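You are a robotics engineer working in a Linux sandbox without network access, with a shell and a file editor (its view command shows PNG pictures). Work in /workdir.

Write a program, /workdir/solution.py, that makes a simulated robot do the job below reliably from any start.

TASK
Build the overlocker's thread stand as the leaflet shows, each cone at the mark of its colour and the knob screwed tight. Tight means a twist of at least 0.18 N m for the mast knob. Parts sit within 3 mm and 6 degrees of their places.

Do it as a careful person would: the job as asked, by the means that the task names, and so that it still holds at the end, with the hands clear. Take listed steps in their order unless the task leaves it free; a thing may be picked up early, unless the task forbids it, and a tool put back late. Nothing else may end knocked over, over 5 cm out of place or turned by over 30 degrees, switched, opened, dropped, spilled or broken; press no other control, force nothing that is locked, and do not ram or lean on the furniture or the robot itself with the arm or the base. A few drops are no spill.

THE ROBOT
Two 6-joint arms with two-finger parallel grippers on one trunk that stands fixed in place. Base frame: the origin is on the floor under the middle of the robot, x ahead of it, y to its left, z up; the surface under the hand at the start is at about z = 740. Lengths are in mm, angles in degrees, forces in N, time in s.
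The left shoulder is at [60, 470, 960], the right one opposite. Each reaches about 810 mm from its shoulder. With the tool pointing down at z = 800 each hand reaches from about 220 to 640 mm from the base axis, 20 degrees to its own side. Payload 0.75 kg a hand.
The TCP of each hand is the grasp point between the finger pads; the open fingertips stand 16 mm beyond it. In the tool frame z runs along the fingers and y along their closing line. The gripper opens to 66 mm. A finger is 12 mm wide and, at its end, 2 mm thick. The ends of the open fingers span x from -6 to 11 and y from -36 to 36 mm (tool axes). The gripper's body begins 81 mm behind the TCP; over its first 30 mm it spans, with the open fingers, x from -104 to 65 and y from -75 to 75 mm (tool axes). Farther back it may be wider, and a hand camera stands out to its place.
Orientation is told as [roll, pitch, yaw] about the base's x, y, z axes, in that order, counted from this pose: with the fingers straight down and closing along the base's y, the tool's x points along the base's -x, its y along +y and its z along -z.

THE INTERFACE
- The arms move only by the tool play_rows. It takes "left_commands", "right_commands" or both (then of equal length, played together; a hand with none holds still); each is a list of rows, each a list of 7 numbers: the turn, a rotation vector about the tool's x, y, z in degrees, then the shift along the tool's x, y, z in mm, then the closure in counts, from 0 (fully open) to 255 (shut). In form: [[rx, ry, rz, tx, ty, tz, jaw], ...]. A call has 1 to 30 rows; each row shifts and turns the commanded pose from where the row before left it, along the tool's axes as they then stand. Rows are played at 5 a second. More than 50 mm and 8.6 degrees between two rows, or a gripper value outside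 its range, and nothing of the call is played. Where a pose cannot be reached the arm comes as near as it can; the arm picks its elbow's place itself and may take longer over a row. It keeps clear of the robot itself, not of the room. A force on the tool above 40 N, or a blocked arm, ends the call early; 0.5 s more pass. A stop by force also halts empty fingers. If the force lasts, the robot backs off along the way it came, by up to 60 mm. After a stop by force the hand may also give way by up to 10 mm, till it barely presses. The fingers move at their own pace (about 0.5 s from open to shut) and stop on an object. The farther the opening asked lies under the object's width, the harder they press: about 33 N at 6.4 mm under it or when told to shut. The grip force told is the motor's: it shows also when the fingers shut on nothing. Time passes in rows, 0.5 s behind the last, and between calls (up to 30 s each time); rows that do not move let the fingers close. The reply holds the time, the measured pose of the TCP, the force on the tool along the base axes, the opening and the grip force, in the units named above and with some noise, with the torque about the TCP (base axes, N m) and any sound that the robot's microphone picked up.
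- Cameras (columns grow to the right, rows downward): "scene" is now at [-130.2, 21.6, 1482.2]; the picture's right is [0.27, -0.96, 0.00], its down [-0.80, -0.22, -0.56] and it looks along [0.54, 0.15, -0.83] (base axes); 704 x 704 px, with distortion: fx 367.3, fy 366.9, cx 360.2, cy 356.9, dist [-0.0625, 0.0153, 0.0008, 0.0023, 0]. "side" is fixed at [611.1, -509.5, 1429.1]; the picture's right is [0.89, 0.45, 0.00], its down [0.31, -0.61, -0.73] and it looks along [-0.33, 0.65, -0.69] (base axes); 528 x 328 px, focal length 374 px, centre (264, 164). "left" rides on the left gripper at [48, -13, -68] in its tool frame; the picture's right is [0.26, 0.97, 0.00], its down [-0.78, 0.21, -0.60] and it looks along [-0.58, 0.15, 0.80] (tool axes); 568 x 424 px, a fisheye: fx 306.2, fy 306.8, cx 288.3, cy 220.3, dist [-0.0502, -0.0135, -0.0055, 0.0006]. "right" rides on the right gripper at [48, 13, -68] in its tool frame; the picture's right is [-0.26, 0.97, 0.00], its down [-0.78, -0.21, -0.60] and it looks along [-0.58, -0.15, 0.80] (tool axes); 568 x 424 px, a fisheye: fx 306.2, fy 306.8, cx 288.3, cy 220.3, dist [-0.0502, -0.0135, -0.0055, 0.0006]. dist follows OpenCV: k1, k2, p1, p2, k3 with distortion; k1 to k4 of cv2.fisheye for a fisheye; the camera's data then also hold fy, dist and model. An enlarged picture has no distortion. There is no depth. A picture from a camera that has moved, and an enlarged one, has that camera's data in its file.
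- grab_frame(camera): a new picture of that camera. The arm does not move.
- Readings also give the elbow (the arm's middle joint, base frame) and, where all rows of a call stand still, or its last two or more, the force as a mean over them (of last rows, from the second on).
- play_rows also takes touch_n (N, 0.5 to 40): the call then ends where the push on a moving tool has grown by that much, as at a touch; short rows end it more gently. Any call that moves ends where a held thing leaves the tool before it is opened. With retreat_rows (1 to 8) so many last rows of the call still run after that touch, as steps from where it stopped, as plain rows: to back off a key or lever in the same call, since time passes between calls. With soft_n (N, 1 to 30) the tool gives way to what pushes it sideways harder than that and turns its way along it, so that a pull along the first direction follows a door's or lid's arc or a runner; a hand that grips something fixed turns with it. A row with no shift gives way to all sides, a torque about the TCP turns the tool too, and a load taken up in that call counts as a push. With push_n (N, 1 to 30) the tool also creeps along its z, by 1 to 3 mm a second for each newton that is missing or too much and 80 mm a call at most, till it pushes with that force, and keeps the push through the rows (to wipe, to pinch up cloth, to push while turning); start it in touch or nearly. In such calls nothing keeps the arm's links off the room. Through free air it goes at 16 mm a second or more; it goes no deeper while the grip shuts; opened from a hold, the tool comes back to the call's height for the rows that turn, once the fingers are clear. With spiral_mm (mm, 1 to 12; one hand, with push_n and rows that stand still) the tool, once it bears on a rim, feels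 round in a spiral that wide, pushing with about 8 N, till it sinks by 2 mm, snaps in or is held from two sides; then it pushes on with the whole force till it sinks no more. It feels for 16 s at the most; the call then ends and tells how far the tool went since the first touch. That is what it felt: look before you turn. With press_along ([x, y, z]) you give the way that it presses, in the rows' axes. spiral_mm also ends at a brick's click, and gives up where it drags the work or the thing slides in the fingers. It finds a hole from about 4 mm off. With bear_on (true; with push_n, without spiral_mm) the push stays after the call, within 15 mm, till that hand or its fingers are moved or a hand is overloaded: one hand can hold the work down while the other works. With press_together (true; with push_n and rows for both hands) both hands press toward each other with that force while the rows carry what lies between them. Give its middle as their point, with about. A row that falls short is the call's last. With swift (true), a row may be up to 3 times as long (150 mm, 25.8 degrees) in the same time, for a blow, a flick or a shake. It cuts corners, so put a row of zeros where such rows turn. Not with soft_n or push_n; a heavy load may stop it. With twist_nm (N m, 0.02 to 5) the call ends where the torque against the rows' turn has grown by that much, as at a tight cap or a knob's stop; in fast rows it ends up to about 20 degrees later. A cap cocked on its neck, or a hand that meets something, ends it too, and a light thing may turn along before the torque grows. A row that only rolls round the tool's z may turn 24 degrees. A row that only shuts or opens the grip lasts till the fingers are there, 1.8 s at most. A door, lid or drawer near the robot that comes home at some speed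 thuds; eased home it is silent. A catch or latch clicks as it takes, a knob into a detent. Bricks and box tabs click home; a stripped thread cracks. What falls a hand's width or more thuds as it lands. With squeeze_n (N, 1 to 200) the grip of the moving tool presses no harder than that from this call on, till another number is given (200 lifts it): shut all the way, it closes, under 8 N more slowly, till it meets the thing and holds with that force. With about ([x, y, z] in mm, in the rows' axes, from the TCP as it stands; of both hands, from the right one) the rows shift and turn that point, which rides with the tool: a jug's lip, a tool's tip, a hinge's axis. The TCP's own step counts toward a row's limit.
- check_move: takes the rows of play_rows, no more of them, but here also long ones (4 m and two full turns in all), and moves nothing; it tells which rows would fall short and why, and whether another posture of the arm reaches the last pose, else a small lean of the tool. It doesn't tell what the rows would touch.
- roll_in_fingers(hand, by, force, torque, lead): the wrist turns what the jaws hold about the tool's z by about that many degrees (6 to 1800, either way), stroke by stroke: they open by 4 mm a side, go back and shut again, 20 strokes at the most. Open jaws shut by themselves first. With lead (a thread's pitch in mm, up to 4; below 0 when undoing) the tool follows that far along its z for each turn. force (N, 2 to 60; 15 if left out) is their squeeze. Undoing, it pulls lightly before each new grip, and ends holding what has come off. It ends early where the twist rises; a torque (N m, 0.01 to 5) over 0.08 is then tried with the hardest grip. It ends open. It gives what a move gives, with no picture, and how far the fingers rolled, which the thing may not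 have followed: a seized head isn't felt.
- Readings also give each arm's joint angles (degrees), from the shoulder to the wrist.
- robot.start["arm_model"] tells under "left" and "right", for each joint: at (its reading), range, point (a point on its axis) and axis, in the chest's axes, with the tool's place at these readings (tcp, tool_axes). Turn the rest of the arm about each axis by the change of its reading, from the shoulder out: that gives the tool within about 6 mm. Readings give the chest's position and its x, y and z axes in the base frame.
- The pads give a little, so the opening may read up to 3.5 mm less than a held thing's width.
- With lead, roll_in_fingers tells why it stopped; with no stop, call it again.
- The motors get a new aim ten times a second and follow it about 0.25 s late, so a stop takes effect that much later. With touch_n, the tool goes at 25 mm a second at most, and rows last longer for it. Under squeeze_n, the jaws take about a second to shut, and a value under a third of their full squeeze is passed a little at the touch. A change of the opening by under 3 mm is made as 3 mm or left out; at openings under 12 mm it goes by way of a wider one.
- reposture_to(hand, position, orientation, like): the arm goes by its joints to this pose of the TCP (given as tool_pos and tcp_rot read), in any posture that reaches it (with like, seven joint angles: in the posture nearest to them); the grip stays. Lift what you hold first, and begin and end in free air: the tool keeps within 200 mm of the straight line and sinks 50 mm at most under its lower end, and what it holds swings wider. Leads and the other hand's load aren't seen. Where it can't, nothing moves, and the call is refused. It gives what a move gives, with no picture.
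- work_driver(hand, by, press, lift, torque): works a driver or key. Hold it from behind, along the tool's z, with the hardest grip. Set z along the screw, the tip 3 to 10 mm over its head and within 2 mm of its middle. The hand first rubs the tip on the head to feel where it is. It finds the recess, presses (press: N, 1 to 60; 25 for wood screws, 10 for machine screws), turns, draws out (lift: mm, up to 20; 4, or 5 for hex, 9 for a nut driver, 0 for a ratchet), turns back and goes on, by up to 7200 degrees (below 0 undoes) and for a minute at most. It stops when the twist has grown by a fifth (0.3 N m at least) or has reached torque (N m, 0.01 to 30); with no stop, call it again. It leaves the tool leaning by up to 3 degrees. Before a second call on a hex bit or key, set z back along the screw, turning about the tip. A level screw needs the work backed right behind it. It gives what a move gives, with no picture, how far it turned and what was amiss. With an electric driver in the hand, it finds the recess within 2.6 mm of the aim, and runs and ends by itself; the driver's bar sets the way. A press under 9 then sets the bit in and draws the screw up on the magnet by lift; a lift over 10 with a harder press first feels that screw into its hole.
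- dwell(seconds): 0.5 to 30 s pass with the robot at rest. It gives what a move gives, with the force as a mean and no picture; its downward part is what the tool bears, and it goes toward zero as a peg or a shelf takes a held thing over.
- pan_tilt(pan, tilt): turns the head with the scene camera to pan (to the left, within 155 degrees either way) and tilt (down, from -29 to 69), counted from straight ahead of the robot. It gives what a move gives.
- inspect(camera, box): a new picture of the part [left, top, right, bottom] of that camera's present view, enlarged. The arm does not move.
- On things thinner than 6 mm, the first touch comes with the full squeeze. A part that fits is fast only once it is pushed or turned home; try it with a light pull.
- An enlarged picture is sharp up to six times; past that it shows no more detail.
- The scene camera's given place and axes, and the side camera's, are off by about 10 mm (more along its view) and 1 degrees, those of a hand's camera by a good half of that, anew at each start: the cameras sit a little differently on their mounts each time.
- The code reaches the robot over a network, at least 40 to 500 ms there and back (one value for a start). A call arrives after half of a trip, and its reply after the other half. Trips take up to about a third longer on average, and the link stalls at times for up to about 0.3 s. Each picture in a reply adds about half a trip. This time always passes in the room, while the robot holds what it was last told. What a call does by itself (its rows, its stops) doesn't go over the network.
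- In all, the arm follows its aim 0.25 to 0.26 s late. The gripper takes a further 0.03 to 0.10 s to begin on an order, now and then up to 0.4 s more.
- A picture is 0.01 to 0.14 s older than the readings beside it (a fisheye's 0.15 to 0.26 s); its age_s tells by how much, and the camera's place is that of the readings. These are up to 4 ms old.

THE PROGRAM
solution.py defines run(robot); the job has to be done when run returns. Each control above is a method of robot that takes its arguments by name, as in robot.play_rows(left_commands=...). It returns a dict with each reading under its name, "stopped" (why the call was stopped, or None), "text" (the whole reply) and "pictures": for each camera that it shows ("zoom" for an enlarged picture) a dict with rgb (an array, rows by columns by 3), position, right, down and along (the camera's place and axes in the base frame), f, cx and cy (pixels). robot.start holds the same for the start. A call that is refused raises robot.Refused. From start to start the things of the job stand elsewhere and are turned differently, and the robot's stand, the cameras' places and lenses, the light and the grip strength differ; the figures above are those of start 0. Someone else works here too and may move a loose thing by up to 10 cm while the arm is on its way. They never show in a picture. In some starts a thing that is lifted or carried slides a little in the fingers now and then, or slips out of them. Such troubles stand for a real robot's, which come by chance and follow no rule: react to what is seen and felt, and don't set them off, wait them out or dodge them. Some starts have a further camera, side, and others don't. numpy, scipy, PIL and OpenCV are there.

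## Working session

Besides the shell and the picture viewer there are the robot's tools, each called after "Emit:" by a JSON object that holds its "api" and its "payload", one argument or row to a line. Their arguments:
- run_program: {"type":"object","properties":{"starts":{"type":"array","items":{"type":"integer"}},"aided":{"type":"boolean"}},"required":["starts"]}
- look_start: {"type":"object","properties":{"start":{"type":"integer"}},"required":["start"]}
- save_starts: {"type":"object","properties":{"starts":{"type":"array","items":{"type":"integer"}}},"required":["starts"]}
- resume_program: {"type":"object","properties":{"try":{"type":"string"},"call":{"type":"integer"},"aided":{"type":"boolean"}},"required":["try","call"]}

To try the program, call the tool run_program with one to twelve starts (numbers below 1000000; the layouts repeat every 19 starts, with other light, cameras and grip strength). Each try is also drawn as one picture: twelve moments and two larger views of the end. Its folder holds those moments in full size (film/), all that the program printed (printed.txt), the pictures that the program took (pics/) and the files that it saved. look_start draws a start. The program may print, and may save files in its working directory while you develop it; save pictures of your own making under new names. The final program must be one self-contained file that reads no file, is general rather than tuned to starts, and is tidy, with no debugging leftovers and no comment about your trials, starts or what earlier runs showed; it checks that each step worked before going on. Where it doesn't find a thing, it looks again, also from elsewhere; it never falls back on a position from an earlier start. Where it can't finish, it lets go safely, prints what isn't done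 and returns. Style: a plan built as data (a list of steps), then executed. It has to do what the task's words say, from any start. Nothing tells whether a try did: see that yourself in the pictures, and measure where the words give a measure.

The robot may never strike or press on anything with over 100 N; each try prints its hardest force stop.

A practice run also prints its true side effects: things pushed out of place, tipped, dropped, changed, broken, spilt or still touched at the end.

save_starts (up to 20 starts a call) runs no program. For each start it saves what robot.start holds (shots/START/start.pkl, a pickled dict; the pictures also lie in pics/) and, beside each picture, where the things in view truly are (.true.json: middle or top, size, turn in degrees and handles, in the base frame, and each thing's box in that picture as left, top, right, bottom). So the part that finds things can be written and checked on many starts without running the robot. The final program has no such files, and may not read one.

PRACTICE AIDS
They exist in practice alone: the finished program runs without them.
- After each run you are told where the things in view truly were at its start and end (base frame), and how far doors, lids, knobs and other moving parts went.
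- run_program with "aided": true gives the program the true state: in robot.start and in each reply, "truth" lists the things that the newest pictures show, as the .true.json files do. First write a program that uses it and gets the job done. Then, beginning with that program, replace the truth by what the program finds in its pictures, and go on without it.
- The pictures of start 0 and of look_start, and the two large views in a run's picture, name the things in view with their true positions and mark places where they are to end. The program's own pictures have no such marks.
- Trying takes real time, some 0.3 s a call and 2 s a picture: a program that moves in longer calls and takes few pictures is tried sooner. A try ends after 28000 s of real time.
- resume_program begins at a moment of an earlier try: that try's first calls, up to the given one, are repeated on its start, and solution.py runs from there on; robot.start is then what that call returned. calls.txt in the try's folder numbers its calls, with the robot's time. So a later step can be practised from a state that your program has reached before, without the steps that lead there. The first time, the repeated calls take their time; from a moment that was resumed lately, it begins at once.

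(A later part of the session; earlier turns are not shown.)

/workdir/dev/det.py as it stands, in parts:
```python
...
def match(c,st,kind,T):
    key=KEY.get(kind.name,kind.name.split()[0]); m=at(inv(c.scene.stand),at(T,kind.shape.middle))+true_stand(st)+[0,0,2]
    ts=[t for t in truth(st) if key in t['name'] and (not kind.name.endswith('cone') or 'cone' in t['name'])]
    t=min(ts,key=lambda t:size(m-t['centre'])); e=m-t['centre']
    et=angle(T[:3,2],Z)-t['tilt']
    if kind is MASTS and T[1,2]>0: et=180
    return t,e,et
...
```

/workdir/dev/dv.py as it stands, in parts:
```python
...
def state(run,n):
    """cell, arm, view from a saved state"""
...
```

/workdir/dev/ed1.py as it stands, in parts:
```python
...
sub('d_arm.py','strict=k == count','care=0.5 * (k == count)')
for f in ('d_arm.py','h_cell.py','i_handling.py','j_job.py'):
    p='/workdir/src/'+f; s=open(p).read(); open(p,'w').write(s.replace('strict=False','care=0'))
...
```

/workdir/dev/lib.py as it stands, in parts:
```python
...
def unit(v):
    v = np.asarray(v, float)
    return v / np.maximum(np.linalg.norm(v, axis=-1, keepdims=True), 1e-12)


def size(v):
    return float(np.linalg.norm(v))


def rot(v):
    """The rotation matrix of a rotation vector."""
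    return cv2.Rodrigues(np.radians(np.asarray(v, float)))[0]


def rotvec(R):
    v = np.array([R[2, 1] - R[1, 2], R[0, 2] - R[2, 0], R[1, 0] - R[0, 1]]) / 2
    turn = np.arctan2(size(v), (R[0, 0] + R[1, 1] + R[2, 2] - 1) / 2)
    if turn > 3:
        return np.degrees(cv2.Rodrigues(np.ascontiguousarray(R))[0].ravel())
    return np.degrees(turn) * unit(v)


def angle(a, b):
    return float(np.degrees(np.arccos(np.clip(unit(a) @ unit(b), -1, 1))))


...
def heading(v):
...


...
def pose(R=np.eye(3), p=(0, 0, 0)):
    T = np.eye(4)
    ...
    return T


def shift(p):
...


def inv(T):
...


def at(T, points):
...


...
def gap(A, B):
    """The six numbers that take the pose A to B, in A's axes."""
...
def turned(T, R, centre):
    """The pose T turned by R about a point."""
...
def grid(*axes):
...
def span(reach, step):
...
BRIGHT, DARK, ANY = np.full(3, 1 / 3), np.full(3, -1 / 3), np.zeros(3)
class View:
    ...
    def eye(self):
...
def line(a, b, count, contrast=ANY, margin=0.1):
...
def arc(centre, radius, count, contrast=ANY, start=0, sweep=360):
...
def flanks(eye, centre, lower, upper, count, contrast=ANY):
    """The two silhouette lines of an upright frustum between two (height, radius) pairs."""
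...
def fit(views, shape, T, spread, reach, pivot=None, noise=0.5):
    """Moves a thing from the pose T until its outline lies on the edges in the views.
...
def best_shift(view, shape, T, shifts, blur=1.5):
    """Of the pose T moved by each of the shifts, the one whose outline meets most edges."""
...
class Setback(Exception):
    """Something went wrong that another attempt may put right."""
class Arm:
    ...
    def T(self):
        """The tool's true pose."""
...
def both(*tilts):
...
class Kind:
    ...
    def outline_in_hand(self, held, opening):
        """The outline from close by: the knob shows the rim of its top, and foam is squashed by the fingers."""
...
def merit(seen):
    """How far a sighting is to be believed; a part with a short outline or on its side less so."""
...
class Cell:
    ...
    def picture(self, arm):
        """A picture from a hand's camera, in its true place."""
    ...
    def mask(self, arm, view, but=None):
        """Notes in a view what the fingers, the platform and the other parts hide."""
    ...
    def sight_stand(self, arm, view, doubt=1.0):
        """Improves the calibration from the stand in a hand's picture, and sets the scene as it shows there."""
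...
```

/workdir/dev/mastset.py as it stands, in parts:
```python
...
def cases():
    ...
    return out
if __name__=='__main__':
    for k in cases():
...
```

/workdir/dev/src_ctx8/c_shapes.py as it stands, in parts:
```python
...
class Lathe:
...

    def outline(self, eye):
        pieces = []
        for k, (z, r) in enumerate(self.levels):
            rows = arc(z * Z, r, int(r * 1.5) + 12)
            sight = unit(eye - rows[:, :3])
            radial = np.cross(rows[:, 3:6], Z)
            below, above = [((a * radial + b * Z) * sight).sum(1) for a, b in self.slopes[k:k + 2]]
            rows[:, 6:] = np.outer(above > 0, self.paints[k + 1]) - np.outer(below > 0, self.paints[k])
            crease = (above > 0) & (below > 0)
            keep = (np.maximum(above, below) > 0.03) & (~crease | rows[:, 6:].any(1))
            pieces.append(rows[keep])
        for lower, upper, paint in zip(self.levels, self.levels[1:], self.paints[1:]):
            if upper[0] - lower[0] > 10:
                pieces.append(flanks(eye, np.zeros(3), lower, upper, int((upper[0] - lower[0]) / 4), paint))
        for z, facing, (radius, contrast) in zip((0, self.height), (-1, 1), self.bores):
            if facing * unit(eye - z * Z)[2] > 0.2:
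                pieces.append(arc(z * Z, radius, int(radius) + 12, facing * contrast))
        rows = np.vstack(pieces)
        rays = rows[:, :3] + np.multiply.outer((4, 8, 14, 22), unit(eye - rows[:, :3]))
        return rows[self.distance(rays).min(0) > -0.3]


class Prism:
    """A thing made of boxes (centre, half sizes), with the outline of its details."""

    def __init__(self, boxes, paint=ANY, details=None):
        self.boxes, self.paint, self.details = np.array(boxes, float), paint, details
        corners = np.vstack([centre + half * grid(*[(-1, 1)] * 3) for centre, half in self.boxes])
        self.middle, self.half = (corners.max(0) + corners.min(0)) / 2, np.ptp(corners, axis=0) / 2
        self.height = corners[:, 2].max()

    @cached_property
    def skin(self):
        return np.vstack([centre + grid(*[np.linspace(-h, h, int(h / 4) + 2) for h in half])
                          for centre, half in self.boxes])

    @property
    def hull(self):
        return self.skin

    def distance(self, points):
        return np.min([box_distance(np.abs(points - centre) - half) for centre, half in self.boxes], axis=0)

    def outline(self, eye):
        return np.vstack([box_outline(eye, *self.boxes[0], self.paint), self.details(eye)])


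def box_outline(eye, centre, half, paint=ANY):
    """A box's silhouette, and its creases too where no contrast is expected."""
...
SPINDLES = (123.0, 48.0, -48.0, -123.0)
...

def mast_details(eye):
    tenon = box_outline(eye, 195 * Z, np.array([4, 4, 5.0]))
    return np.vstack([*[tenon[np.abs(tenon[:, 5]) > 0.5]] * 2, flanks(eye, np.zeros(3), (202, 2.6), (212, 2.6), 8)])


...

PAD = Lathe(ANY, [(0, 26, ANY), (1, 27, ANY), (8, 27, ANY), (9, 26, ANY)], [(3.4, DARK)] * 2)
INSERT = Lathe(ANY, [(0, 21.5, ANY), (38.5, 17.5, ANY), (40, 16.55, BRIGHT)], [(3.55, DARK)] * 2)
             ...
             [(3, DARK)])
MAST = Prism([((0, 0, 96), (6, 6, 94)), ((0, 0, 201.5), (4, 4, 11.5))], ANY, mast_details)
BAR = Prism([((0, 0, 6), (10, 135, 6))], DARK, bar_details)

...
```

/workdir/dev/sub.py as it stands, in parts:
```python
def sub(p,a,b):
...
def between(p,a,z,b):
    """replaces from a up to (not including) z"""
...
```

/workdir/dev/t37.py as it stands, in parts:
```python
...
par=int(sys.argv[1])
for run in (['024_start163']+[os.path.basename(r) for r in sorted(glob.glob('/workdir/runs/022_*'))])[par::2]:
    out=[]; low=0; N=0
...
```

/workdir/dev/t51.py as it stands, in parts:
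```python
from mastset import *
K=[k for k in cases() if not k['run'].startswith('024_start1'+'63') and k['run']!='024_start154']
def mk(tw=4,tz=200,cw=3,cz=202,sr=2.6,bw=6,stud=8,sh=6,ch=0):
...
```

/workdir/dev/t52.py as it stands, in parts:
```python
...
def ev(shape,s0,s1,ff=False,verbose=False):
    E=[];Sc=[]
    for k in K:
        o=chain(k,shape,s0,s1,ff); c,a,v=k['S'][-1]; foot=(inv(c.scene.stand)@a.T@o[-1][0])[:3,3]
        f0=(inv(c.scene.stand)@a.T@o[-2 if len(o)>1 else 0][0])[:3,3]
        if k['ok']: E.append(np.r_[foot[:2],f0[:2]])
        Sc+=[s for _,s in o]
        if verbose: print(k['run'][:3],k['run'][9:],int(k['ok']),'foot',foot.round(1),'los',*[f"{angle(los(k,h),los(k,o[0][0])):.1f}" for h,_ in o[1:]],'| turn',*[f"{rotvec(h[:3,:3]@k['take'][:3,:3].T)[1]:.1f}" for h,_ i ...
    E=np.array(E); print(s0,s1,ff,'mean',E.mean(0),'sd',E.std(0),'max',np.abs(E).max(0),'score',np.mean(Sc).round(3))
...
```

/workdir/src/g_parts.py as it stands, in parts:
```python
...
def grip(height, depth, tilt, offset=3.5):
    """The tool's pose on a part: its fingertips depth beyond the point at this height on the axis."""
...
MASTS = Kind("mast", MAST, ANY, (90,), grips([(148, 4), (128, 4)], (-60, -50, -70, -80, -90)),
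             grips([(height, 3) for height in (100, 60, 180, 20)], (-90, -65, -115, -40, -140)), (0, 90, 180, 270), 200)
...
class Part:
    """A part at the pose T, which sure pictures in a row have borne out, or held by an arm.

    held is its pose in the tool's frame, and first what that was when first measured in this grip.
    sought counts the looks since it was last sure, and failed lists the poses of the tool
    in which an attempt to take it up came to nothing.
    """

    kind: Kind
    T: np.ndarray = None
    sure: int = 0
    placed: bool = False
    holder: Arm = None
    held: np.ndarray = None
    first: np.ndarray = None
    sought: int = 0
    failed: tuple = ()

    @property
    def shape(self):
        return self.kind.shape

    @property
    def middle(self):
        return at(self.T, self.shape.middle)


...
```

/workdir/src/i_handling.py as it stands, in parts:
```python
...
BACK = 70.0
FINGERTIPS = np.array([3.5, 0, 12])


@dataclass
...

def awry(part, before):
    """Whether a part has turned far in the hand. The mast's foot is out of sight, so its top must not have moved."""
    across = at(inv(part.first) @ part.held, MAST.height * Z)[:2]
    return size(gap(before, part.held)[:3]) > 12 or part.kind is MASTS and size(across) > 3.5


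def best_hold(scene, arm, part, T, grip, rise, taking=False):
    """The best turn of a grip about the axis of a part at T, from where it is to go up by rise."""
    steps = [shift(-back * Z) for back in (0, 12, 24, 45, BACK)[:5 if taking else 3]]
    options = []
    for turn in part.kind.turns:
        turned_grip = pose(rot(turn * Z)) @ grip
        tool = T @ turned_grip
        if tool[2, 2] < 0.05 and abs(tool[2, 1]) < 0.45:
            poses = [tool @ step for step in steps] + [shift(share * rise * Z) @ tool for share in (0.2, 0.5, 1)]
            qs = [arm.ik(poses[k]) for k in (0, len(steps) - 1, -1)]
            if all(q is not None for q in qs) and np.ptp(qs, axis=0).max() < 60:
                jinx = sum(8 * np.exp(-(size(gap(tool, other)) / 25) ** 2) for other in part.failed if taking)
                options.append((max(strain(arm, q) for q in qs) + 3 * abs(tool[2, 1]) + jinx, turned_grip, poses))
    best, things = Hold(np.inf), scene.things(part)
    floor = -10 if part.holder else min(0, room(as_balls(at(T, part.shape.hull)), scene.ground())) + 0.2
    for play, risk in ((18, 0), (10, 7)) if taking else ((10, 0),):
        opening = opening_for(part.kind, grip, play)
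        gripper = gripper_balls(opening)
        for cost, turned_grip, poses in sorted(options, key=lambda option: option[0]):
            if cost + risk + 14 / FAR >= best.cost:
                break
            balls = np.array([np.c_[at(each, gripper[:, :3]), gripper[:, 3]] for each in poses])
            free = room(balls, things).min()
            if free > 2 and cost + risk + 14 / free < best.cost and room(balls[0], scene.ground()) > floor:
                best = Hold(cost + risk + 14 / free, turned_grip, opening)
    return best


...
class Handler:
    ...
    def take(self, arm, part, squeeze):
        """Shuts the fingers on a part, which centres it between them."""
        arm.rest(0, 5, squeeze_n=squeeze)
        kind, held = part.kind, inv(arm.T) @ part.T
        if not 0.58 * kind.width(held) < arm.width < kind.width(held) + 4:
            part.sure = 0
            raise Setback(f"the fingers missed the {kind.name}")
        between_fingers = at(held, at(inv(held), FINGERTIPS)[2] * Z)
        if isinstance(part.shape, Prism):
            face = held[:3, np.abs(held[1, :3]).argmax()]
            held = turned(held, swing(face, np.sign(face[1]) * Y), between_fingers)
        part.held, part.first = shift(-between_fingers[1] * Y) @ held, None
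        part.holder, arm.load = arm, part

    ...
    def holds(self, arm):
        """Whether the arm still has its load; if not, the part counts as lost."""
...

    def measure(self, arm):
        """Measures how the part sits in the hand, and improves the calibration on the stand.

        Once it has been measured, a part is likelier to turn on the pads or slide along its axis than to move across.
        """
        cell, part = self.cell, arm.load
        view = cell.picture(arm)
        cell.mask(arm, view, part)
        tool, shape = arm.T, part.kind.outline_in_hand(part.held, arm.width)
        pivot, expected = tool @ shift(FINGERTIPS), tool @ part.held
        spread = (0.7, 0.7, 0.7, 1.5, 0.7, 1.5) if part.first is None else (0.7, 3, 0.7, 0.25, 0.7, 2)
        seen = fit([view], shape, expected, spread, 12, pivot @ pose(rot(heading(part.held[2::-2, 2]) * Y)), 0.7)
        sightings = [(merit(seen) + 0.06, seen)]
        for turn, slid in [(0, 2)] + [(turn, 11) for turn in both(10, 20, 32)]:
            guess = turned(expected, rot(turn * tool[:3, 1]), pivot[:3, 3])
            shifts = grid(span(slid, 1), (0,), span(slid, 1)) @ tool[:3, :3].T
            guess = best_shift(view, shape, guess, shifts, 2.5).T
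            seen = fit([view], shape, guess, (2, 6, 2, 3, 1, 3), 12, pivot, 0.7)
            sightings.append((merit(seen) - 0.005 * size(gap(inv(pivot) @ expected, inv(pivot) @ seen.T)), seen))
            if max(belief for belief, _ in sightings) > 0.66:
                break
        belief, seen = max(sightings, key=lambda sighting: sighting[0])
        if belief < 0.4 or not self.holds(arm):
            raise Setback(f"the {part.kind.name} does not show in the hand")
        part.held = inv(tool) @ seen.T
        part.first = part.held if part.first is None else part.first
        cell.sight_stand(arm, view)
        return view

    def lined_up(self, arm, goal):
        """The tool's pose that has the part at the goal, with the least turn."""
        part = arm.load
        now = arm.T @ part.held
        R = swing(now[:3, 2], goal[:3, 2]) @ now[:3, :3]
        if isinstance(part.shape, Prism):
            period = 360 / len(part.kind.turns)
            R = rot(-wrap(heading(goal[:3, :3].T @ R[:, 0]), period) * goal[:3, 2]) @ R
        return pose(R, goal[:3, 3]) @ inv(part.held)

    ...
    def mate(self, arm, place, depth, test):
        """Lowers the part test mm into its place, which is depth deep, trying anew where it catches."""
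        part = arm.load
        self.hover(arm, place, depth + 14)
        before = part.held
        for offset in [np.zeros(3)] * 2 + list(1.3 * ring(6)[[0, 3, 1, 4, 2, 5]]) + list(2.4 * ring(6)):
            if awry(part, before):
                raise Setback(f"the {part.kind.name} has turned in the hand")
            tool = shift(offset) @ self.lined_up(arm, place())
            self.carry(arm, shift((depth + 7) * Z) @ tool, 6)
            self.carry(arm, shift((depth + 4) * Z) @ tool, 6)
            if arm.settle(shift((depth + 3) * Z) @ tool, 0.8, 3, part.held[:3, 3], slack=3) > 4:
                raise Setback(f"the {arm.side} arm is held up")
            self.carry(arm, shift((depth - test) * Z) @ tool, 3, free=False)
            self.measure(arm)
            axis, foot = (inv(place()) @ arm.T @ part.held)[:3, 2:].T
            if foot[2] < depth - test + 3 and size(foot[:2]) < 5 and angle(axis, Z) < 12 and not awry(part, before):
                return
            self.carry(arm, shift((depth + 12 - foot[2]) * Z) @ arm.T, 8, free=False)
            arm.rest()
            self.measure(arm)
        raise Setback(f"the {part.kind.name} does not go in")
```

View /workdir/pics/v.png

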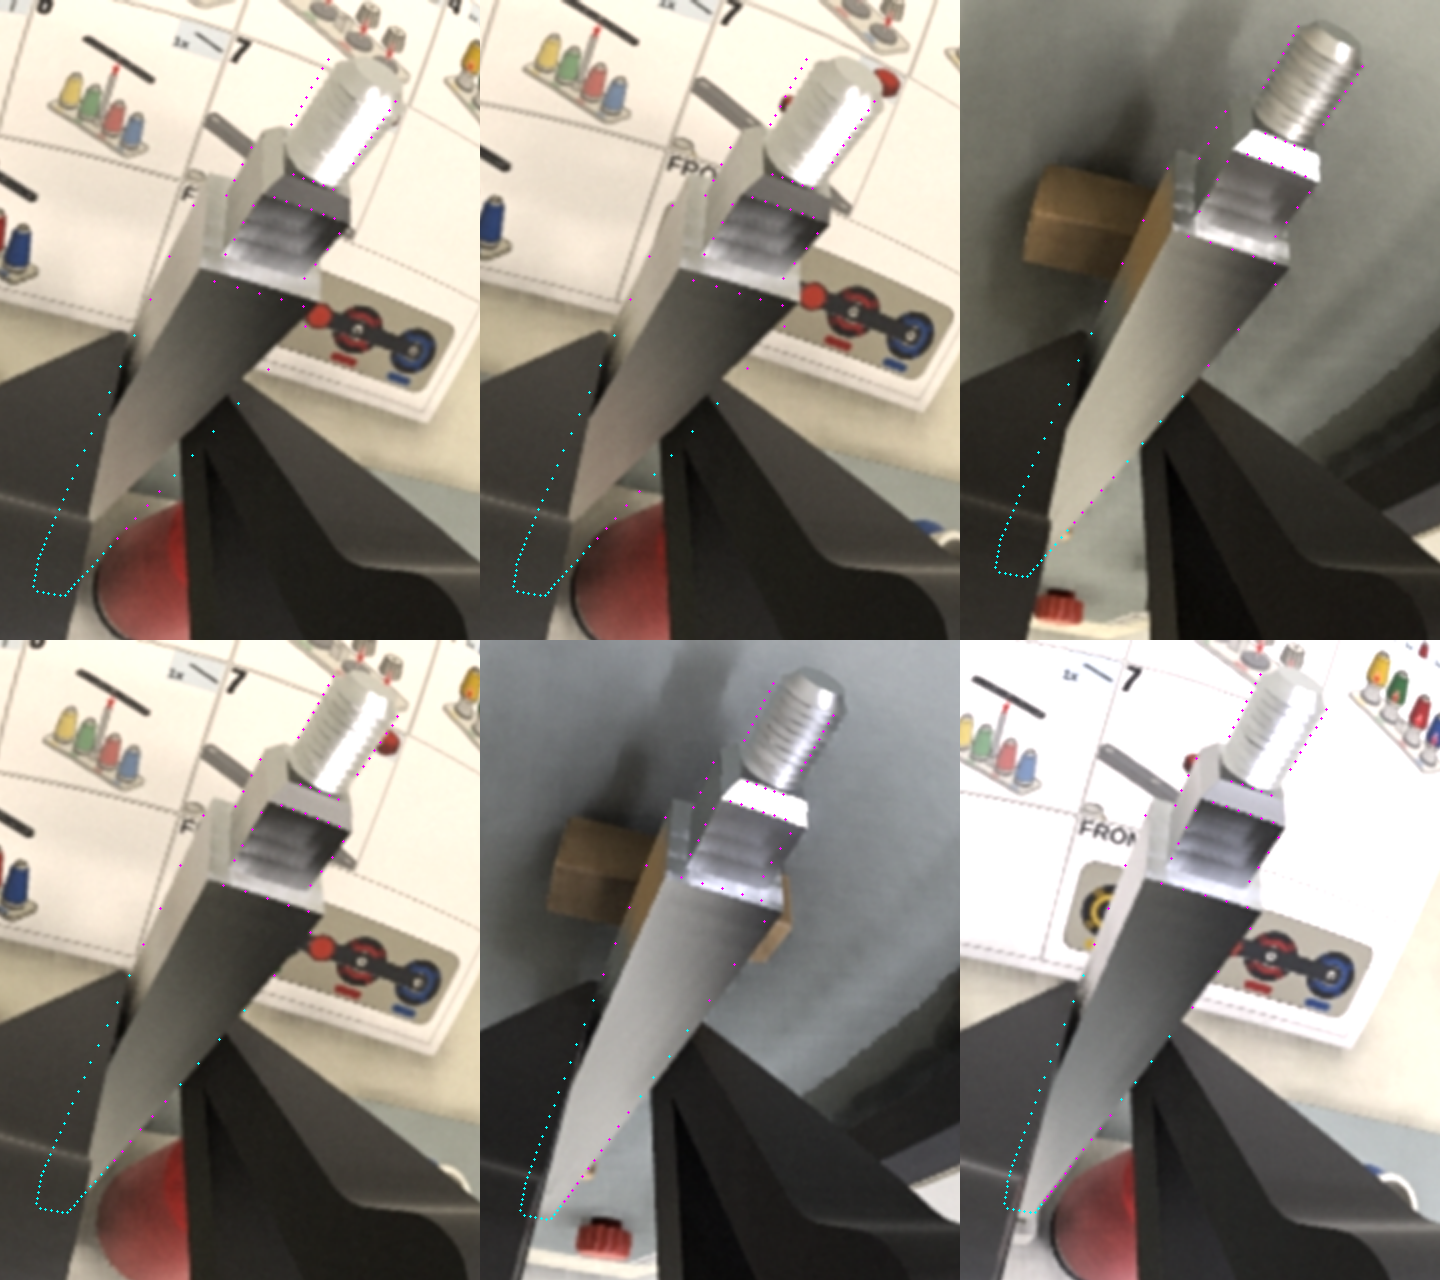

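```bash
cd /workdir/dev; cat > ed2.py <<'EOF'
from sub import *
sub('c_shapes.py','''    """A thing made of boxes (centre, half sizes), with the outline of its details."""

    def __init__(self, boxes, paint=ANY, details=None):
        self.boxes, self.paint, self.details = np.array(boxes, float), paint, details
''','''    """A thing made of boxes (centre, half sizes); outline gives its edges for an eye."""

    def __init__(self, boxes, outline=None):
        self.boxes, self.outline = np.array(boxes, float), outline
''')
sub('c_shapes.py','''
    def outline(self, eye):
        return np.vstack([box_outline(eye, *self.boxes[0], self.paint), self.details(eye)])
''','')
between('c_shapes.py','def mast_details(eye):','PAD = Lathe','''def mast_outline(eye):
    """The shaft without the edges behind the tenon, the tenon with its chamfer, and the stud."""
    shaft = box_outline(eye, 96 * Z, np.array([5.95, 5.95, 94]))
    tenon = box_outline(eye, 194.8 * Z, np.array([3.9, 3.9, 4.8]))
    outward = shaft[:, :3] * (np.abs(shaft[:, 3:6]) < 0.5) * (1, 1, 0)
    hidden = (shaft[:, 2] > 189) & (((eye - shaft[:, :3]) * outward).sum(1) < 0)
    face = rot(90 * round(heading(eye) / 90) * Z)
    chamfer = [line(face @ (r, -r, z), face @ (r, r, z), 6, ANY, 0.15) for r, z in ((3.9, 199.6), (2.6, 201.5))]
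    return np.vstack([shaft[~hidden], *[tenon[np.abs(tenon[:, 5]) > 0.5]] * 2, *chamfer,
                      flanks(eye, np.zeros(3), (203, 2.9), (212, 2.9), 8)])


def bar_outline(eye):
    eyelets = [arc(y * Y + 12.3 * Z, r, 10, contrast) for y in SPINDLES for r, contrast in ((5.3, BRIGHT), (2.5, DARK))]
    return np.vstack([box_outline(eye, *BAR.boxes[0], DARK), *eyelets * int(eye[2] >= 12)])


''')
sub('c_shapes.py','], ANY, mast_details)','], mast_outline)')
sub('c_shapes.py','], DARK, bar_details)','], bar_outline)')
between('i_handling.py','    def measure(self, arm):','    def lined_up','''    def measure(self, arm):
        """Measures how the part sits in the hand, and improves the calibration on the stand."""
        part = arm.load
        view = self.cell.picture(arm)
        self.cell.mask(arm, view, part)
        belief, seen = fit_held(view, arm, part)
        if belief < 0.4 or not self.holds(arm):
            raise Setback(f"the {part.kind.name} does not show in the hand")
        part.held = inv(arm.T) @ seen.T
        part.first = part.held if part.first is None else part.first
        self.cell.sight_stand(arm, view)
        return view

''')
sub('i_handling.py','''def awry(part, before):''','''def fit_held(view, arm, part):
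    """Fits a part in the hand, if need be as turned or slid in the fingers; and how far that is to be believed.

    Once it has been measured, a part is likelier to turn on the pads or slide along its axis than to move across.
    """
    tool, shape = arm.T, part.kind.outline_in_hand(part.held, arm.width)
    pivot, expected = tool @ shift(FINGERTIPS), tool @ part.held
    spread, enough = (0.7, 0.7, 0.7, 1.5, 0.7, 1.5), 0.66
    if part.first is not None:
        spread = (0.7, 3, 0.7, 0.25, 0.7, 2)
    return 0


def awry(part, before):''')
EOF
python3 ed2.py; grep -n "\.paint" ../src/*.py; python3 build.py; cat > t55.py <<'EOF'
from mastset import *
import time
K=[k for k in cases() if not k['run'].startswith('024_start163') and k['run']!='024_start154']
def measure(v,a,held,first,P):
    shape=MAST.outline
    tool=a.T; pivot,expected=tool@shift(FINGERTIPS),tool@held
    spread=P['s0'] if first else P['s1']; piv=pivot@pose(rot(heading(held[2::-2,2])*Y))
    seen=fit([v],shape,expected,spread,12,piv,0.7)
    S=[(merit(seen)+0.06,seen)]
    for turn,slid in P['hyp']:
        g=turned(expected,rot(turn*tool[:3,1]),pivot[:3,3]); st=P['step'] if slid<8 else 1
        sh=grid(span(slid,st),span(P['lat'],0.7) if slid<8 and first else (0,),span(slid,st))@tool[:3,:3].T
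        g=best_shift(v,shape,g,sh,2.5).T; seen=fit([v],shape,g,P['s2'],P['reach'],pivot,0.7)
        S.append((merit(seen)-0.005*size(gap(inv(pivot)@expected,inv(pivot)@seen.T)),seen))
        if max(b for b,_ in S)>P['enough']: break
    b,seen=max(S,key=lambda x:x[0]); return inv(tool)@seen.T,seen.score,len(S)
def chain(k,P):
    held=k['take']; out=[]
    for i,(c,a,v) in enumerate(k['S']):
        held,sc,n=measure(v,a,held,not i,P); out.append((held,sc,n))
    return out
def los(k,h): return unit(at(h,200*Z)-k['S'][0][1].mount[:3,3])
D=dict(s0=(0.7,0.7,0.7,1.5,0.7,1.5),s1=(0.2,3,0.2,0.4,0.2,1.5),s2=(2,6,2,3,1,3),reach=12,enough=0.92,step=1,lat=0,hyp=[(0,5),(5,5),(-5,5)]+[(t,11) for t in both(10,20,32)])
def ev(verbose=False,**p):
    E=[];Sc=[];P=D|p;t=time.time()
    for k in K:
        o=chain(k,P); c,a,v=k['S'][-1]; foot=(inv(c.scene.stand)@a.T@o[-1][0])[:3,3]
        f0=(inv(c.scene.stand)@a.T@o[-2 if len(o)>1 else 0][0])[:3,3]
        if k['ok']: E.append(np.r_[foot[:2],f0[:2]])
        Sc+=[s for _,s,_ in o]
        if verbose and (not k['ok'] or max(n for *_,n in o)>2 or abs(foot[0])>3): print(k['run'][:3],k['run'][9:],int(k['ok']),'foot',foot.round(1),'los',*[f"{angle(los(k,h),los(k,o[0][0])):.1f}" for h,*_ in o[1:]],'| turn',*[f"{rotvec(h[:3,:3]@k['take'][:3,:3].T)[1]:.1f}" for h,*_ in o],'| sc',*[f'{s:.2f}/{n}' for _,s,n in o[:4]])
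    E=np.array(E); print(p,'mean',E.mean(0),'sd',E.std(0),'max',np.abs(E).max(0),'score',np.mean(Sc).round(3),np.min(Sc).round(2),round(time.time()-t))
if __name__=='__main__':
    ev(True); ev(True,s2=(0.7,2,0.7,1.5,0.7,1.5)); ev(s2=(0.7,2,0.7,1.5,0.7,1.5),lat=1.4); ev(True,s2=(0.7,1,0.7,2,1,2),reach=8)
EOF
python3 t55.py
```

```text
../src/c_shapes.py:12:        self.paints = [foot] + [row[2] for row in profile]
../src/c_shapes.py:36:            rows[:, 6:] = np.outer(above > 0, self.paints[k + 1]) - np.outer(below > 0, self.paints[k])
../src/c_shapes.py:40:        for lower, upper, paint in zip(self.levels, self.levels[1:], self.paints[1:]):
../src/g_parts.py:133:    if kind.paint is DARK:
../src/g_parts.py:163:    stain, weight = np.log(picture + 8) @ kind.paint.astype(np.float32), valid.astype(np.float32)
022 129 1 foot [-4.   1.6 21.4] los 0.4 0.4 0.3 | turn 0.2 -0.8 -0.9 -2.1 | sc 0.95/2 0.98/2 0.98/2 0.98/2
024 165 1 foot [ 3.4 -0.7 23.1] los 0.5 0.5 0.6 | turn 0.4 0.2 0.2 1.2 | sc 1.00/2 1.00/2 0.96/2 1.00/2
026 174 1 foot [-3.9  0.1 21.5] los 0.8 0.7 1.4 1.3 2.0 2.0 1.9 | turn -0.8 -1.3 -1.7 -2.4 -2.3 -3.9 -3.8 -4.9 | sc 0.97/2 1.00/2 1.00/2 0.99/2
027 179 0 foot [18.2 -2.3 21.8] los 0.1 | turn 6.7 6.6 | sc 0.99/11 0.96/2
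027 185 1 foot [-3.6  2.  22.6] los 0.1 0.1 0.2 | turn -0.0 -0.4 -0.4 -1.8 | sc 0.94/2 0.90/2 0.94/2 0.91/2
028 176 1 foot [ 0.1 -0.4 24.2] los 0.0 0.2 | turn 0.9 1.1 1.3 | sc 0.92/11 0.95/2 0.99/2
028 177 0 foot [-105.1  105.1    3.3] los | turn 0.2 | sc 0.96/2
028 177 1 foot [-3.2  1.8 21.4] los 0.1 0.2 | turn 1.0 1.2 0.2 | sc 0.98/2 1.00/2 1.00/2
028 179 0 foot [-101.2  107.5   41.7] los 1.0 1.1 2.3 | turn 0.8 1.5 1.5 1.7 | sc 0.94/11 0.99/2 0.99/2 0.99/2
028 179 1 foot [-0.8  1.3 23.6] los 0.1 0.2 | turn 0.9 1.1 1.4 | sc 0.94/11 0.99/2 0.97/2
028 184 0 foot [-96.8 106.2  44.6] los 0.1 1.0 1.2 1.0 | turn 0.3 0.3 0.1 0.6 1.6 | sc 0.96/11 1.00/2 0.97/2 0.92/2
028 184 0 foot [-97.  111.6  37.9] los 0.5 0.8 0.8 0.8 | turn 1.1 1.4 1.3 1.0 1.2 | sc 0.97/11 0.97/2 0.99/2 1.00/2
028 184 0 foot [-88.1 114.9  38.2] los 0.2 0.4 0.2 0.2 | turn 1.3 1.4 1.4 1.1 1.5 | sc 0.97/11 1.00/2 0.95/2 0.99/2
028 184 1 foot [-0.2  0.4 22.6] los 0.1 1.3 1.1 2.4 2.3 2.5 | turn 0.7 0.5 0.5 -0.2 -1.0 -1.6 -2.3 | sc 0.95/11 0.92/2 0.85/11 0.92/2
{} mean [-0.04  0.4  -0.16  0.52] sd [1.72 0.83 1.18 0.91] max [4.   2.   3.25 2.45] score 0.966 0.85 7
018 114 1 foot [-3.6  2.6 22. ] los 0.4 | turn 2.2 2.3 | sc 0.94/2 1.00/2
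022 129 1 foot [-4.   1.6 21.4] los 0.4 0.4 0.3 | turn 0.2 -0.8 -0.9 -2.1 | sc 0.95/2 0.98/2 0.98/2 0.98/2
024 165 1 foot [ 3.4 -0.7 23.1] los 0.5 0.5 0.6 | turn 0.4 0.2 0.2 1.2 | sc 1.00/2 1.00/2 0.96/2 1.00/2
026 174 1 foot [-3.9  0.1 21.5] los 0.8 0.7 1.4 1.4 2.1 2.0 1.9 | turn -0.8 -1.3 -1.7 -2.4 -2.3 -3.9 -3.8 -4.9 | sc 0.97/2 1.00/2 1.00/2 1.00/2
027 179 0 foot [18.  -2.2 21.8] los 0.1 | turn 6.6 6.5 | sc 0.97/11 0.96/2
027 185 1 foot [-3.6  2.  22.6] los 0.1 0.1 0.2 | turn -0.0 -0.4 -0.4 -1.8 | sc 0.94/2 0.90/2 0.94/2 0.91/2
028 176 1 foot [ 0.3 -0.4 24. ] los 0.1 0.2 | turn 0.2 0.9 1.3 | sc 0.82/11 0.93/2 0.96/2
028 177 0 foot [-105.1  105.1    3.3] los | turn 0.2 | sc 0.96/2
028 177 1 foot [-3.6  2.  21.6] los 0.1 0.2 | turn 1.0 0.7 0.0 | sc 0.98/2 0.96/2 0.98/2
028 179 0 foot [-101.   107.4   42.1] los 0.9 1.1 2.3 | turn 0.9 1.4 1.5 1.6 | sc 0.94/11 0.99/2 0.99/2 0.99/2
028 179 1 foot [-1.   1.3 23.6] los 0.1 0.2 | turn 0.9 1.1 1.4 | sc 0.91/11 0.99/2 0.99/2
028 184 0 foot [-97.3 106.3  43.7] los 0.1 1.0 1.2 0.9 | turn 0.4 0.5 0.2 0.8 1.9 | sc 0.95/11 1.00/2 0.97/2 0.91/2
028 184 0 foot [-98.5 111.6  35.3] los 0.4 0.8 0.8 0.8 | turn 2.0 2.2 2.1 1.8 1.9 | sc 0.97/11 0.97/2 0.96/2 0.99/2
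028 184 0 foot [-88.  114.9  38.3] los 0.3 0.4 0.2 0.2 | turn 1.1 1.4 1.3 1.1 1.5 | sc 0.99/2 0.99/2 0.99/2 0.99/2
028 184 1 foot [-0.3  0.3 22.6] los 0.1 1.3 1.1 2.4 2.3 2.6 | turn 0.6 0.5 0.4 -0.2 -1.0 -1.7 -2.4 | sc 0.95/11 0.92/2 0.86/2 0.92/2
{'s2': (0.7, 2, 0.7, 1.5, 0.7, 1.5)} mean [-0.17  0.45 -0.29  0.56] sd [1.82 0.92 1.28 0.97] max [4.   2.65 3.7  2.91] score 0.965 0.82 6
{'s2': (0.7, 2, 0.7, 1.5, 0.7, 1.5), 'lat': 1.4} mean [ 0.06  0.36 -0.04  0.47] sd [1.76 0.86 1.17 0.95] max [4.   2.11 3.25 2.92] score 0.965 0.82 7
018 114 1 foot [-6.1  4.  22.1] los 0.4 | turn 1.4 1.5 | sc 0.94/2 0.96/2
022 129 1 foot [-4.   1.6 21.4] los 0.4 0.4 0.3 | turn 0.2 -0.8 -0.9 -2.1 | sc 0.95/2 0.98/2 0.98/2 0.98/2
024 165 1 foot [ 3.4 -0.7 23.1] los 0.5 0.5 0.6 | turn 0.4 0.2 0.2 1.2 | sc 1.00/2 1.00/2 0.96/2 1.00/2
026 174 1 foot [-3.8  0.1 21.5] los 0.8 0.6 1.3 1.3 2.0 1.9 1.8 | turn 0.2 -1.3 -1.8 -2.4 -2.3 -3.9 -3.9 -4.9 | sc 0.99/2 1.00/2 1.00/2 1.00/2
027 178 1 foot [-3.3  2.6 24.1] los 0.4 0.4 0.9 0.9 1.4 1.3 1.5 1.6 1.8 1.9 2.1 2.1 2.4 2.4 2.8 2.9 2.9 | turn 1.2 1.0 1.0 0.4 0.2 -0.4 -0.6 -0.9 -1.4 -1.6 -1.7 -1.9 -1.9 -2.4 -2.6 -2.9 -3.4 -3.6 | sc 0.98/2 0.95/2 0.98/2 1.00/2
027 179 0 foot [16.9 -1.4 21.7] los 0.1 | turn 6.2 6.2 | sc 0.97/11 0.96/2
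027 185 1 foot [-3.6  2.  22.6] los 0.1 0.1 0.2 | turn -0.0 -0.4 -0.4 -1.8 | sc 0.94/2 0.90/2 0.94/2 0.91/2
028 176 1 foot [ 0.3 -0.4 24. ] los 0.1 0.2 | turn 0.2 0.9 1.3 | sc 0.82/11 0.93/2 0.96/2
028 177 0 foot [-105.1  105.1    3.3] los | turn 0.2 | sc 0.96/2
028 177 1 foot [-3.5  1.9 21.7] los 0.1 0.2 | turn 0.8 0.9 -0.1 | sc 0.98/2 1.00/2 0.98/2
028 179 0 foot [-101.2  107.4   41.7] los 1.0 1.1 2.3 | turn 0.8 1.5 1.6 1.7 | sc 0.91/11 0.99/2 0.99/2 0.99/2
028 179 1 foot [-1.4  1.5 23.6] los 0.1 0.2 | turn 0.7 1.0 1.2 | sc 0.91/11 0.99/2 0.97/2
028 184 0 foot [-96.8 106.2  44.7] los 0.1 1.0 1.2 1.0 | turn 0.3 0.3 -0.0 0.5 1.6 | sc 0.96/11 1.00/2 0.97/2 0.92/2
028 184 0 foot [-96.  111.6  39.6] los 0.5 0.8 0.8 0.8 | turn 0.4 0.8 0.7 0.5 0.6 | sc 0.97/11 0.95/2 1.00/2 0.99/2
028 184 0 foot [-87.3 114.9  39.5] los 0.3 0.5 0.3 0.2 | turn 0.8 1.0 1.0 0.7 1.1 | sc 0.97/11 1.00/2 0.95/2 1.00/2
028 184 1 foot [-0.3  0.3 22.6] los 0.1 1.3 1.1 2.4 2.3 2.6 | turn 0.6 0.5 0.4 -0.2 -1.0 -1.7 -2.4 | sc 0.96/11 0.92/2 0.88/2 0.92/2
{'s2': (0.7, 1, 0.7, 2, 1, 2), 'reach': 8} mean [-0.32  0.53 -0.44  0.64] sd [2.04 1.06 1.57 1.11] max [6.09 3.97 6.4  4.22] score 0.965 0.82 5
```

```bash
cd /workdir/dev; cat > ed3.py <<'EOF'
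from sub import *
between('i_handling.py','def fit_held(view, arm, part):','def best_hold','''def fit_held(view, arm, part):
    """Fits a part in the hand, if need be as turned or slid in the fingers; and how far that is to be believed.

    Once it has been measured, a part is likelier to turn on the pads or slide along its axis than to move across.
    """
    tool, shape = arm.T, part.kind.outline_in_hand(part.held, arm.width)
    pivot, expected = tool @ shift(FINGERTIPS), tool @ part.held
    askew = 0.2 if isinstance(part.shape, Prism) else 0.7
    spread = (askew, 3, askew, 0.4, askew, 2) if part.measured else (0.7, 0.7, 0.7, 1.5, 0.7, 1.5)
    seen = fit([view], shape, expected, spread, 12, pivot @ pose(rot(heading(part.held[2::-2, 2]) * Y)), 0.7)
    sightings = [(merit(seen) + 0.06, seen)]
    for turn, slid in [*product(both(5), [5]), *product(both(10, 20, 32), [11])]:
        guess = turned(expected, rot(turn * tool[:3, 1]), pivot[:3, 3])
        shifts = grid(span(slid, 1), (0,), span(slid, 1)) @ tool[:3, :3].T
        seen = fit([view], shape, best_shift(view, shape, guess, shifts, 2.5).T, (2, 6, 2, 3, 1, 3), 12, pivot, 0.7)
        sightings.append((merit(seen) - 0.005 * size(gap(inv(pivot) @ expected, inv(pivot) @ seen.T)), seen))
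        if max(belief for belief, _ in sightings) > ENOUGH.get(part.kind, 0.66):
            break
    return max(sightings, key=lambda sighting: sighting[0])


''')
sub('i_handling.py','FINGERTIPS = np.array([3.5, 0, 12])\n','FINGERTIPS = np.array([3.5, 0, 12])\nENOUGH = {MASTS: 0.92}\n')
sub('i_handling.py','''        part.held = inv(arm.T) @ seen.T
        part.first = part.held if part.first is None else part.first
''','''        part.held, part.measured = inv(arm.T) @ seen.T, True
''')
sub('i_handling.py','part.held, part.first = shift(-between_fingers[1] * Y) @ held, None','part.held, part.measured = shift(-between_fingers[1] * Y) @ held, False')
sub('i_handling.py','            if awry(part, before):\n','            if size(gap(before, part.held)[:3]) > 12:\n')
sub('i_handling.py',' and not awry(part, before):',':')
sub('g_parts.py','    first: np.ndarray = None\n','    measured: bool = False\n')
sub('g_parts.py','''    held is its pose in the tool's frame, and first what that was when first measured in this grip.
''','''    held is its pose in the tool's frame, which may have been measured since the fingers shut.
''')
EOF
python3 ed3.py; python3 build.py; cat > t56.py <<'EOF'
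from dv import *
import re,lib,sys
rows=[]
for d in sorted(glob.glob('/workdir/runs/02[78]*')+glob.glob('/workdir/runs/022*')):
    run=d.split('/')[-1]; first=True
    for l in open(d+'/notes.txt'):
        if 'picked True' in l: first=True
        m=re.match(r'(\d+) measure (\d+) (.*?) w (\S+) moved \[(.*?)\]',l)
        if m:
            if m[3]!='mast': rows.append((run,int(m[2]),m[3],np.array(m[5].split(),float),first))
            first=False
print(len(rows)); stat={}
for run,n,name,mv,first in rows:
    c,a,v=state(run,n); p=a.load; H=p.held; p.held=pose(rot(-mv[:3])@H[:3,:3],H[:3,3]-mv[3:]); p.measured=not first; c.mask(a,v,p)
    R=[]
    for e in (0.66,0.92):
        lib.ENOUGH[p.kind]=e; b,s=fit_held(v,a,p); h=inv(a.T)@s.T
        R.append((b,s.score,angle(h[:3,2],H[:3,2]),size(h[:3,3]-H[:3,3]),h))
    stat.setdefault(name.split()[-1],[]).append(R[0][0])
    if max(R[0][2],R[1][2])>3.5 or max(R[0][3],R[1][3])>3: print(run,n,name,first,'mv',mv,*[f'| b{b:.2f} s{s:.2f} {t:.1f}deg {d:.1f}mm' for b,s,t,d,_ in R])
for k,v in stat.items(): print(k,len(v),np.percentile(v,[0,5,25,50]))
EOF
time python3 t56.py
```

```text
1269
022_start115 34 foam pad True mv [ 0.1 -0.1 -0.1  1.6  0.6  0.6] | b0.85 s0.80 0.0deg 0.1mm | b0.86 s0.89 5.2deg 0.3mm
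022_start115 35 foam pad False mv [ 0.4 -5.4  0.8  0.  -0.2 -0.1] | b0.80 s0.75 4.7deg 0.3mm | b0.82 s0.87 3.4deg 0.4mm
022_start115 60 foam pad False mv [ 1.5 -6.3  0.8  0.4 -0.2 -0.2] | b0.76 s0.80 0.1deg 0.1mm | b0.81 s0.89 9.6deg 0.8mm
022_start116 29 foam pad True mv [ 0.8 -2.4  0.9 -2.   0.5  2.2] | b0.81 s0.84 0.1deg 0.1mm | b0.85 s0.89 4.0deg 0.1mm
022_start124 44 foam pad False mv [-0.1 -0.3  0.3 -0.4  0.1 -0.4] | b0.89 s0.84 4.1deg 0.6mm | b0.89 s0.84 4.1deg 0.6mm
022_start124 46 foam pad False mv [-0.2 -0.4  0.6 -0.7 -0.1 -1.1] | b0.91 s0.85 5.1deg 0.1mm | b0.91 s0.85 5.1deg 0.1mm
022_start124 66 foam pad False mv [-0. -0. -0. -0. -0.  0.] | b0.89 s0.84 0.5deg 0.0mm | b0.90 s0.95 7.5deg 0.2mm
022_start124 76 foam pad False mv [ -0.3 -22.   -1.1  -1.    0.1  -4.4] | b0.75 s0.87 0.3deg 0.0mm | b0.78 s0.93 4.2deg 1.0mm
022_start126 26 foam pad True mv [ 0.1 -0.2  0.1 -0.9  0.3  0.9] | b0.83 s0.85 2.7deg 0.4mm | b0.84 s0.87 5.3deg 0.5mm
022_start129 45 foam pad False mv [-0.   0.   0.   0.3  0.4 -0.6] | b0.89 s0.84 0.6deg 0.1mm | b0.90 s0.93 4.9deg 0.5mm
022_start132 31 foam pad False mv [-0.  -0.  -0.2  0.5 -0.1 -0.9] | b0.90 s0.93 4.8deg 0.1mm | b0.91 s0.95 6.4deg 0.2mm
022_start132 36 foam pad True mv [ 0.  -0.2 -0.4 -1.2  0.5  1.1] | b0.85 s0.80 0.1deg 0.1mm | b0.87 s0.91 4.8deg 1.0mm
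022_start139 42 foam pad False mv [ -1.4 -12.1  -0.7  -1.5   0.5  -0.5] | b0.79 s0.85 0.1deg 0.0mm | b0.87 s0.96 4.5deg 0.5mm
022_start139 49 foam pad True mv [-0.  -0.  -0.   0.9  0.6  0.9] | b0.81 s0.76 0.0deg 0.0mm | b0.82 s0.85 4.2deg 1.0mm
022_start147 28 foam pad False mv [-0.1  0.3 -0.   1.4 -0.2 -0.4] | b1.00 s0.95 4.6deg 0.3mm | b1.00 s0.95 4.6deg 0.3mm
022_start147 36 foam pad False mv [ 0.   0.1  0.   0.2  0.  -0.3] | b0.83 s0.78 0.9deg 0.1mm | b0.86 s0.89 5.8deg 0.8mm
027_start176 62 foam pad False mv [-0.2  0.  -0.  -0.1 -0.   0.1] | b0.75 s0.70 0.2deg 0.0mm | b0.77 s0.80 4.5deg 0.2mm
027_start176 67 foam pad False mv [-0.3  0.   0.1  0.1 -0.   0. ] | b0.85 s0.80 0.2deg 0.0mm | b0.88 s0.91 4.9deg 0.9mm
027_start178 37 foam pad True mv [ 0.1  0.1 -0.3  1.8 -0.1  1.9] | b0.82 s0.76 0.0deg 0.1mm | b0.83 s0.88 6.1deg 0.2mm
027_start180 56 foam pad False mv [-0.2  0.4 -0.   0.1  0.2 -0. ] | b0.82 s0.76 0.0deg 0.1mm | b0.82 s0.85 4.1deg 0.8mm
027_start180 57 foam pad False mv [  0.2 -32.4  -0.4   7.    1.7  -9.2] | b0.56 s0.60 27.9deg 7.6mm | b0.56 s0.60 27.9deg 7.6mm
027_start180 58 foam pad False mv [-0.6 11.4 -1.  -4.6 -0.7  6.7] | b0.79 s0.87 0.9deg 0.3mm | b0.79 s0.89 3.7deg 1.1mm
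027_start180 63 foam pad True mv [-0.2 -0.  -0.1 -0.7  0.3  0.4] | b0.81 s0.76 0.0deg 0.1mm | b0.82 s0.87 8.8deg 0.5mm
027_start181 97 foam pad False mv [ 0.8  9.8 -4.6 -0.2  0.6  0. ] | b0.83 s0.77 9.7deg 1.0mm | b0.83 s0.77 9.7deg 1.0mm
027_start183 26 foam pad True mv [ 0.  -0.3 -0.   0.4  0.2  0.1] | b0.84 s0.78 0.0deg 0.0mm | b0.85 s0.89 7.3deg 0.7mm
027_start183 46 foam pad False mv [-0.2 -0.7 -0.1  0.7  0.3 -1.2] | b0.86 s0.80 0.1deg 0.1mm | b0.89 s0.93 5.1deg 0.8mm
027_start185 27 foam pad False mv [ 0.1  0.1  0.   0.4  0.1 -0.7] | b0.87 s0.82 0.4deg 0.0mm | b0.91 s0.95 6.1deg 0.4mm
027_start185 42 foam pad True mv [-0.3 -0.1  0.2 -1.3  0.1 -0.9] | b0.77 s0.72 0.1deg 0.0mm | b0.78 s0.82 6.7deg 0.6mm
027_start186 46 foam pad False mv [ 0.2 -2.7 -0.1  0.4  0.3 -1.7] | b0.87 s0.89 5.8deg 0.2mm | b0.89 s0.93 8.3deg 0.1mm
027_start186 68 centring insert False mv [ 0.6 -9.2  0.3 -1.  -0.8 -1.3] | b0.74 s0.76 9.3deg 6.6mm | b0.83 s0.87 0.1deg 0.0mm
028_start177 27 foam pad True mv [ 0.1 -0.1  0.  -0.3  0.6  0.7] | b0.79 s0.73 0.0deg 0.1mm | b0.80 s0.84 4.5deg 0.5mm
028_start177 42 foam pad False mv [-2.1 -6.9 -2.7  0.2  0.8 -3.2] | b0.82 s0.87 3.5deg 1.3mm | b0.82 s0.87 3.9deg 1.5mm
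028_start180 64 foam pad True mv [-1.5 -0.8 -0.8 -0.6  0.1  1. ] | b0.71 s0.65 1.7deg 0.7mm | b0.73 s0.78 6.5deg 0.4mm
028_start180 65 foam pad False mv [-0.1 -2.1  0.2  0.2 -0.4 -0.9] | b0.68 s0.63 0.5deg 0.2mm | b0.70 s0.76 9.5deg 0.9mm
028_start184 47 foam pad False mv [-0.   6.7  2.5  0.1 -0.3 -0.4] | b0.90 s0.95 0.1deg 0.0mm | b0.91 s0.93 5.9deg 0.2mm
028_start184 78 yellow cone True mv [ 0.9  0.2  0.  -2.  -2.2  0.9] | b0.36 s0.41 2.0deg 10.9mm | b0.36 s0.41 2.0deg 10.9mm
028_start184 90 green cone True mv [ 0.1 -0.1  0.3 -0.8  1.3 -2.1] | b0.78 s0.83 1.6deg 4.2mm | b0.78 s0.83 1.6deg 4.2mm
pad 564 [0.42 0.79 0.87 0.9 ]
insert 267 [0.63 0.68 0.73 0.78]
cone 272 [0.36 0.83 0.99 1.03]
bar 86 [0.95 1.   1.02 1.05]
knob 80 [0.69 0.83 0.92 0.95]
real	3m5.802s
user	3m0.940s
sys	0m1.077s
```

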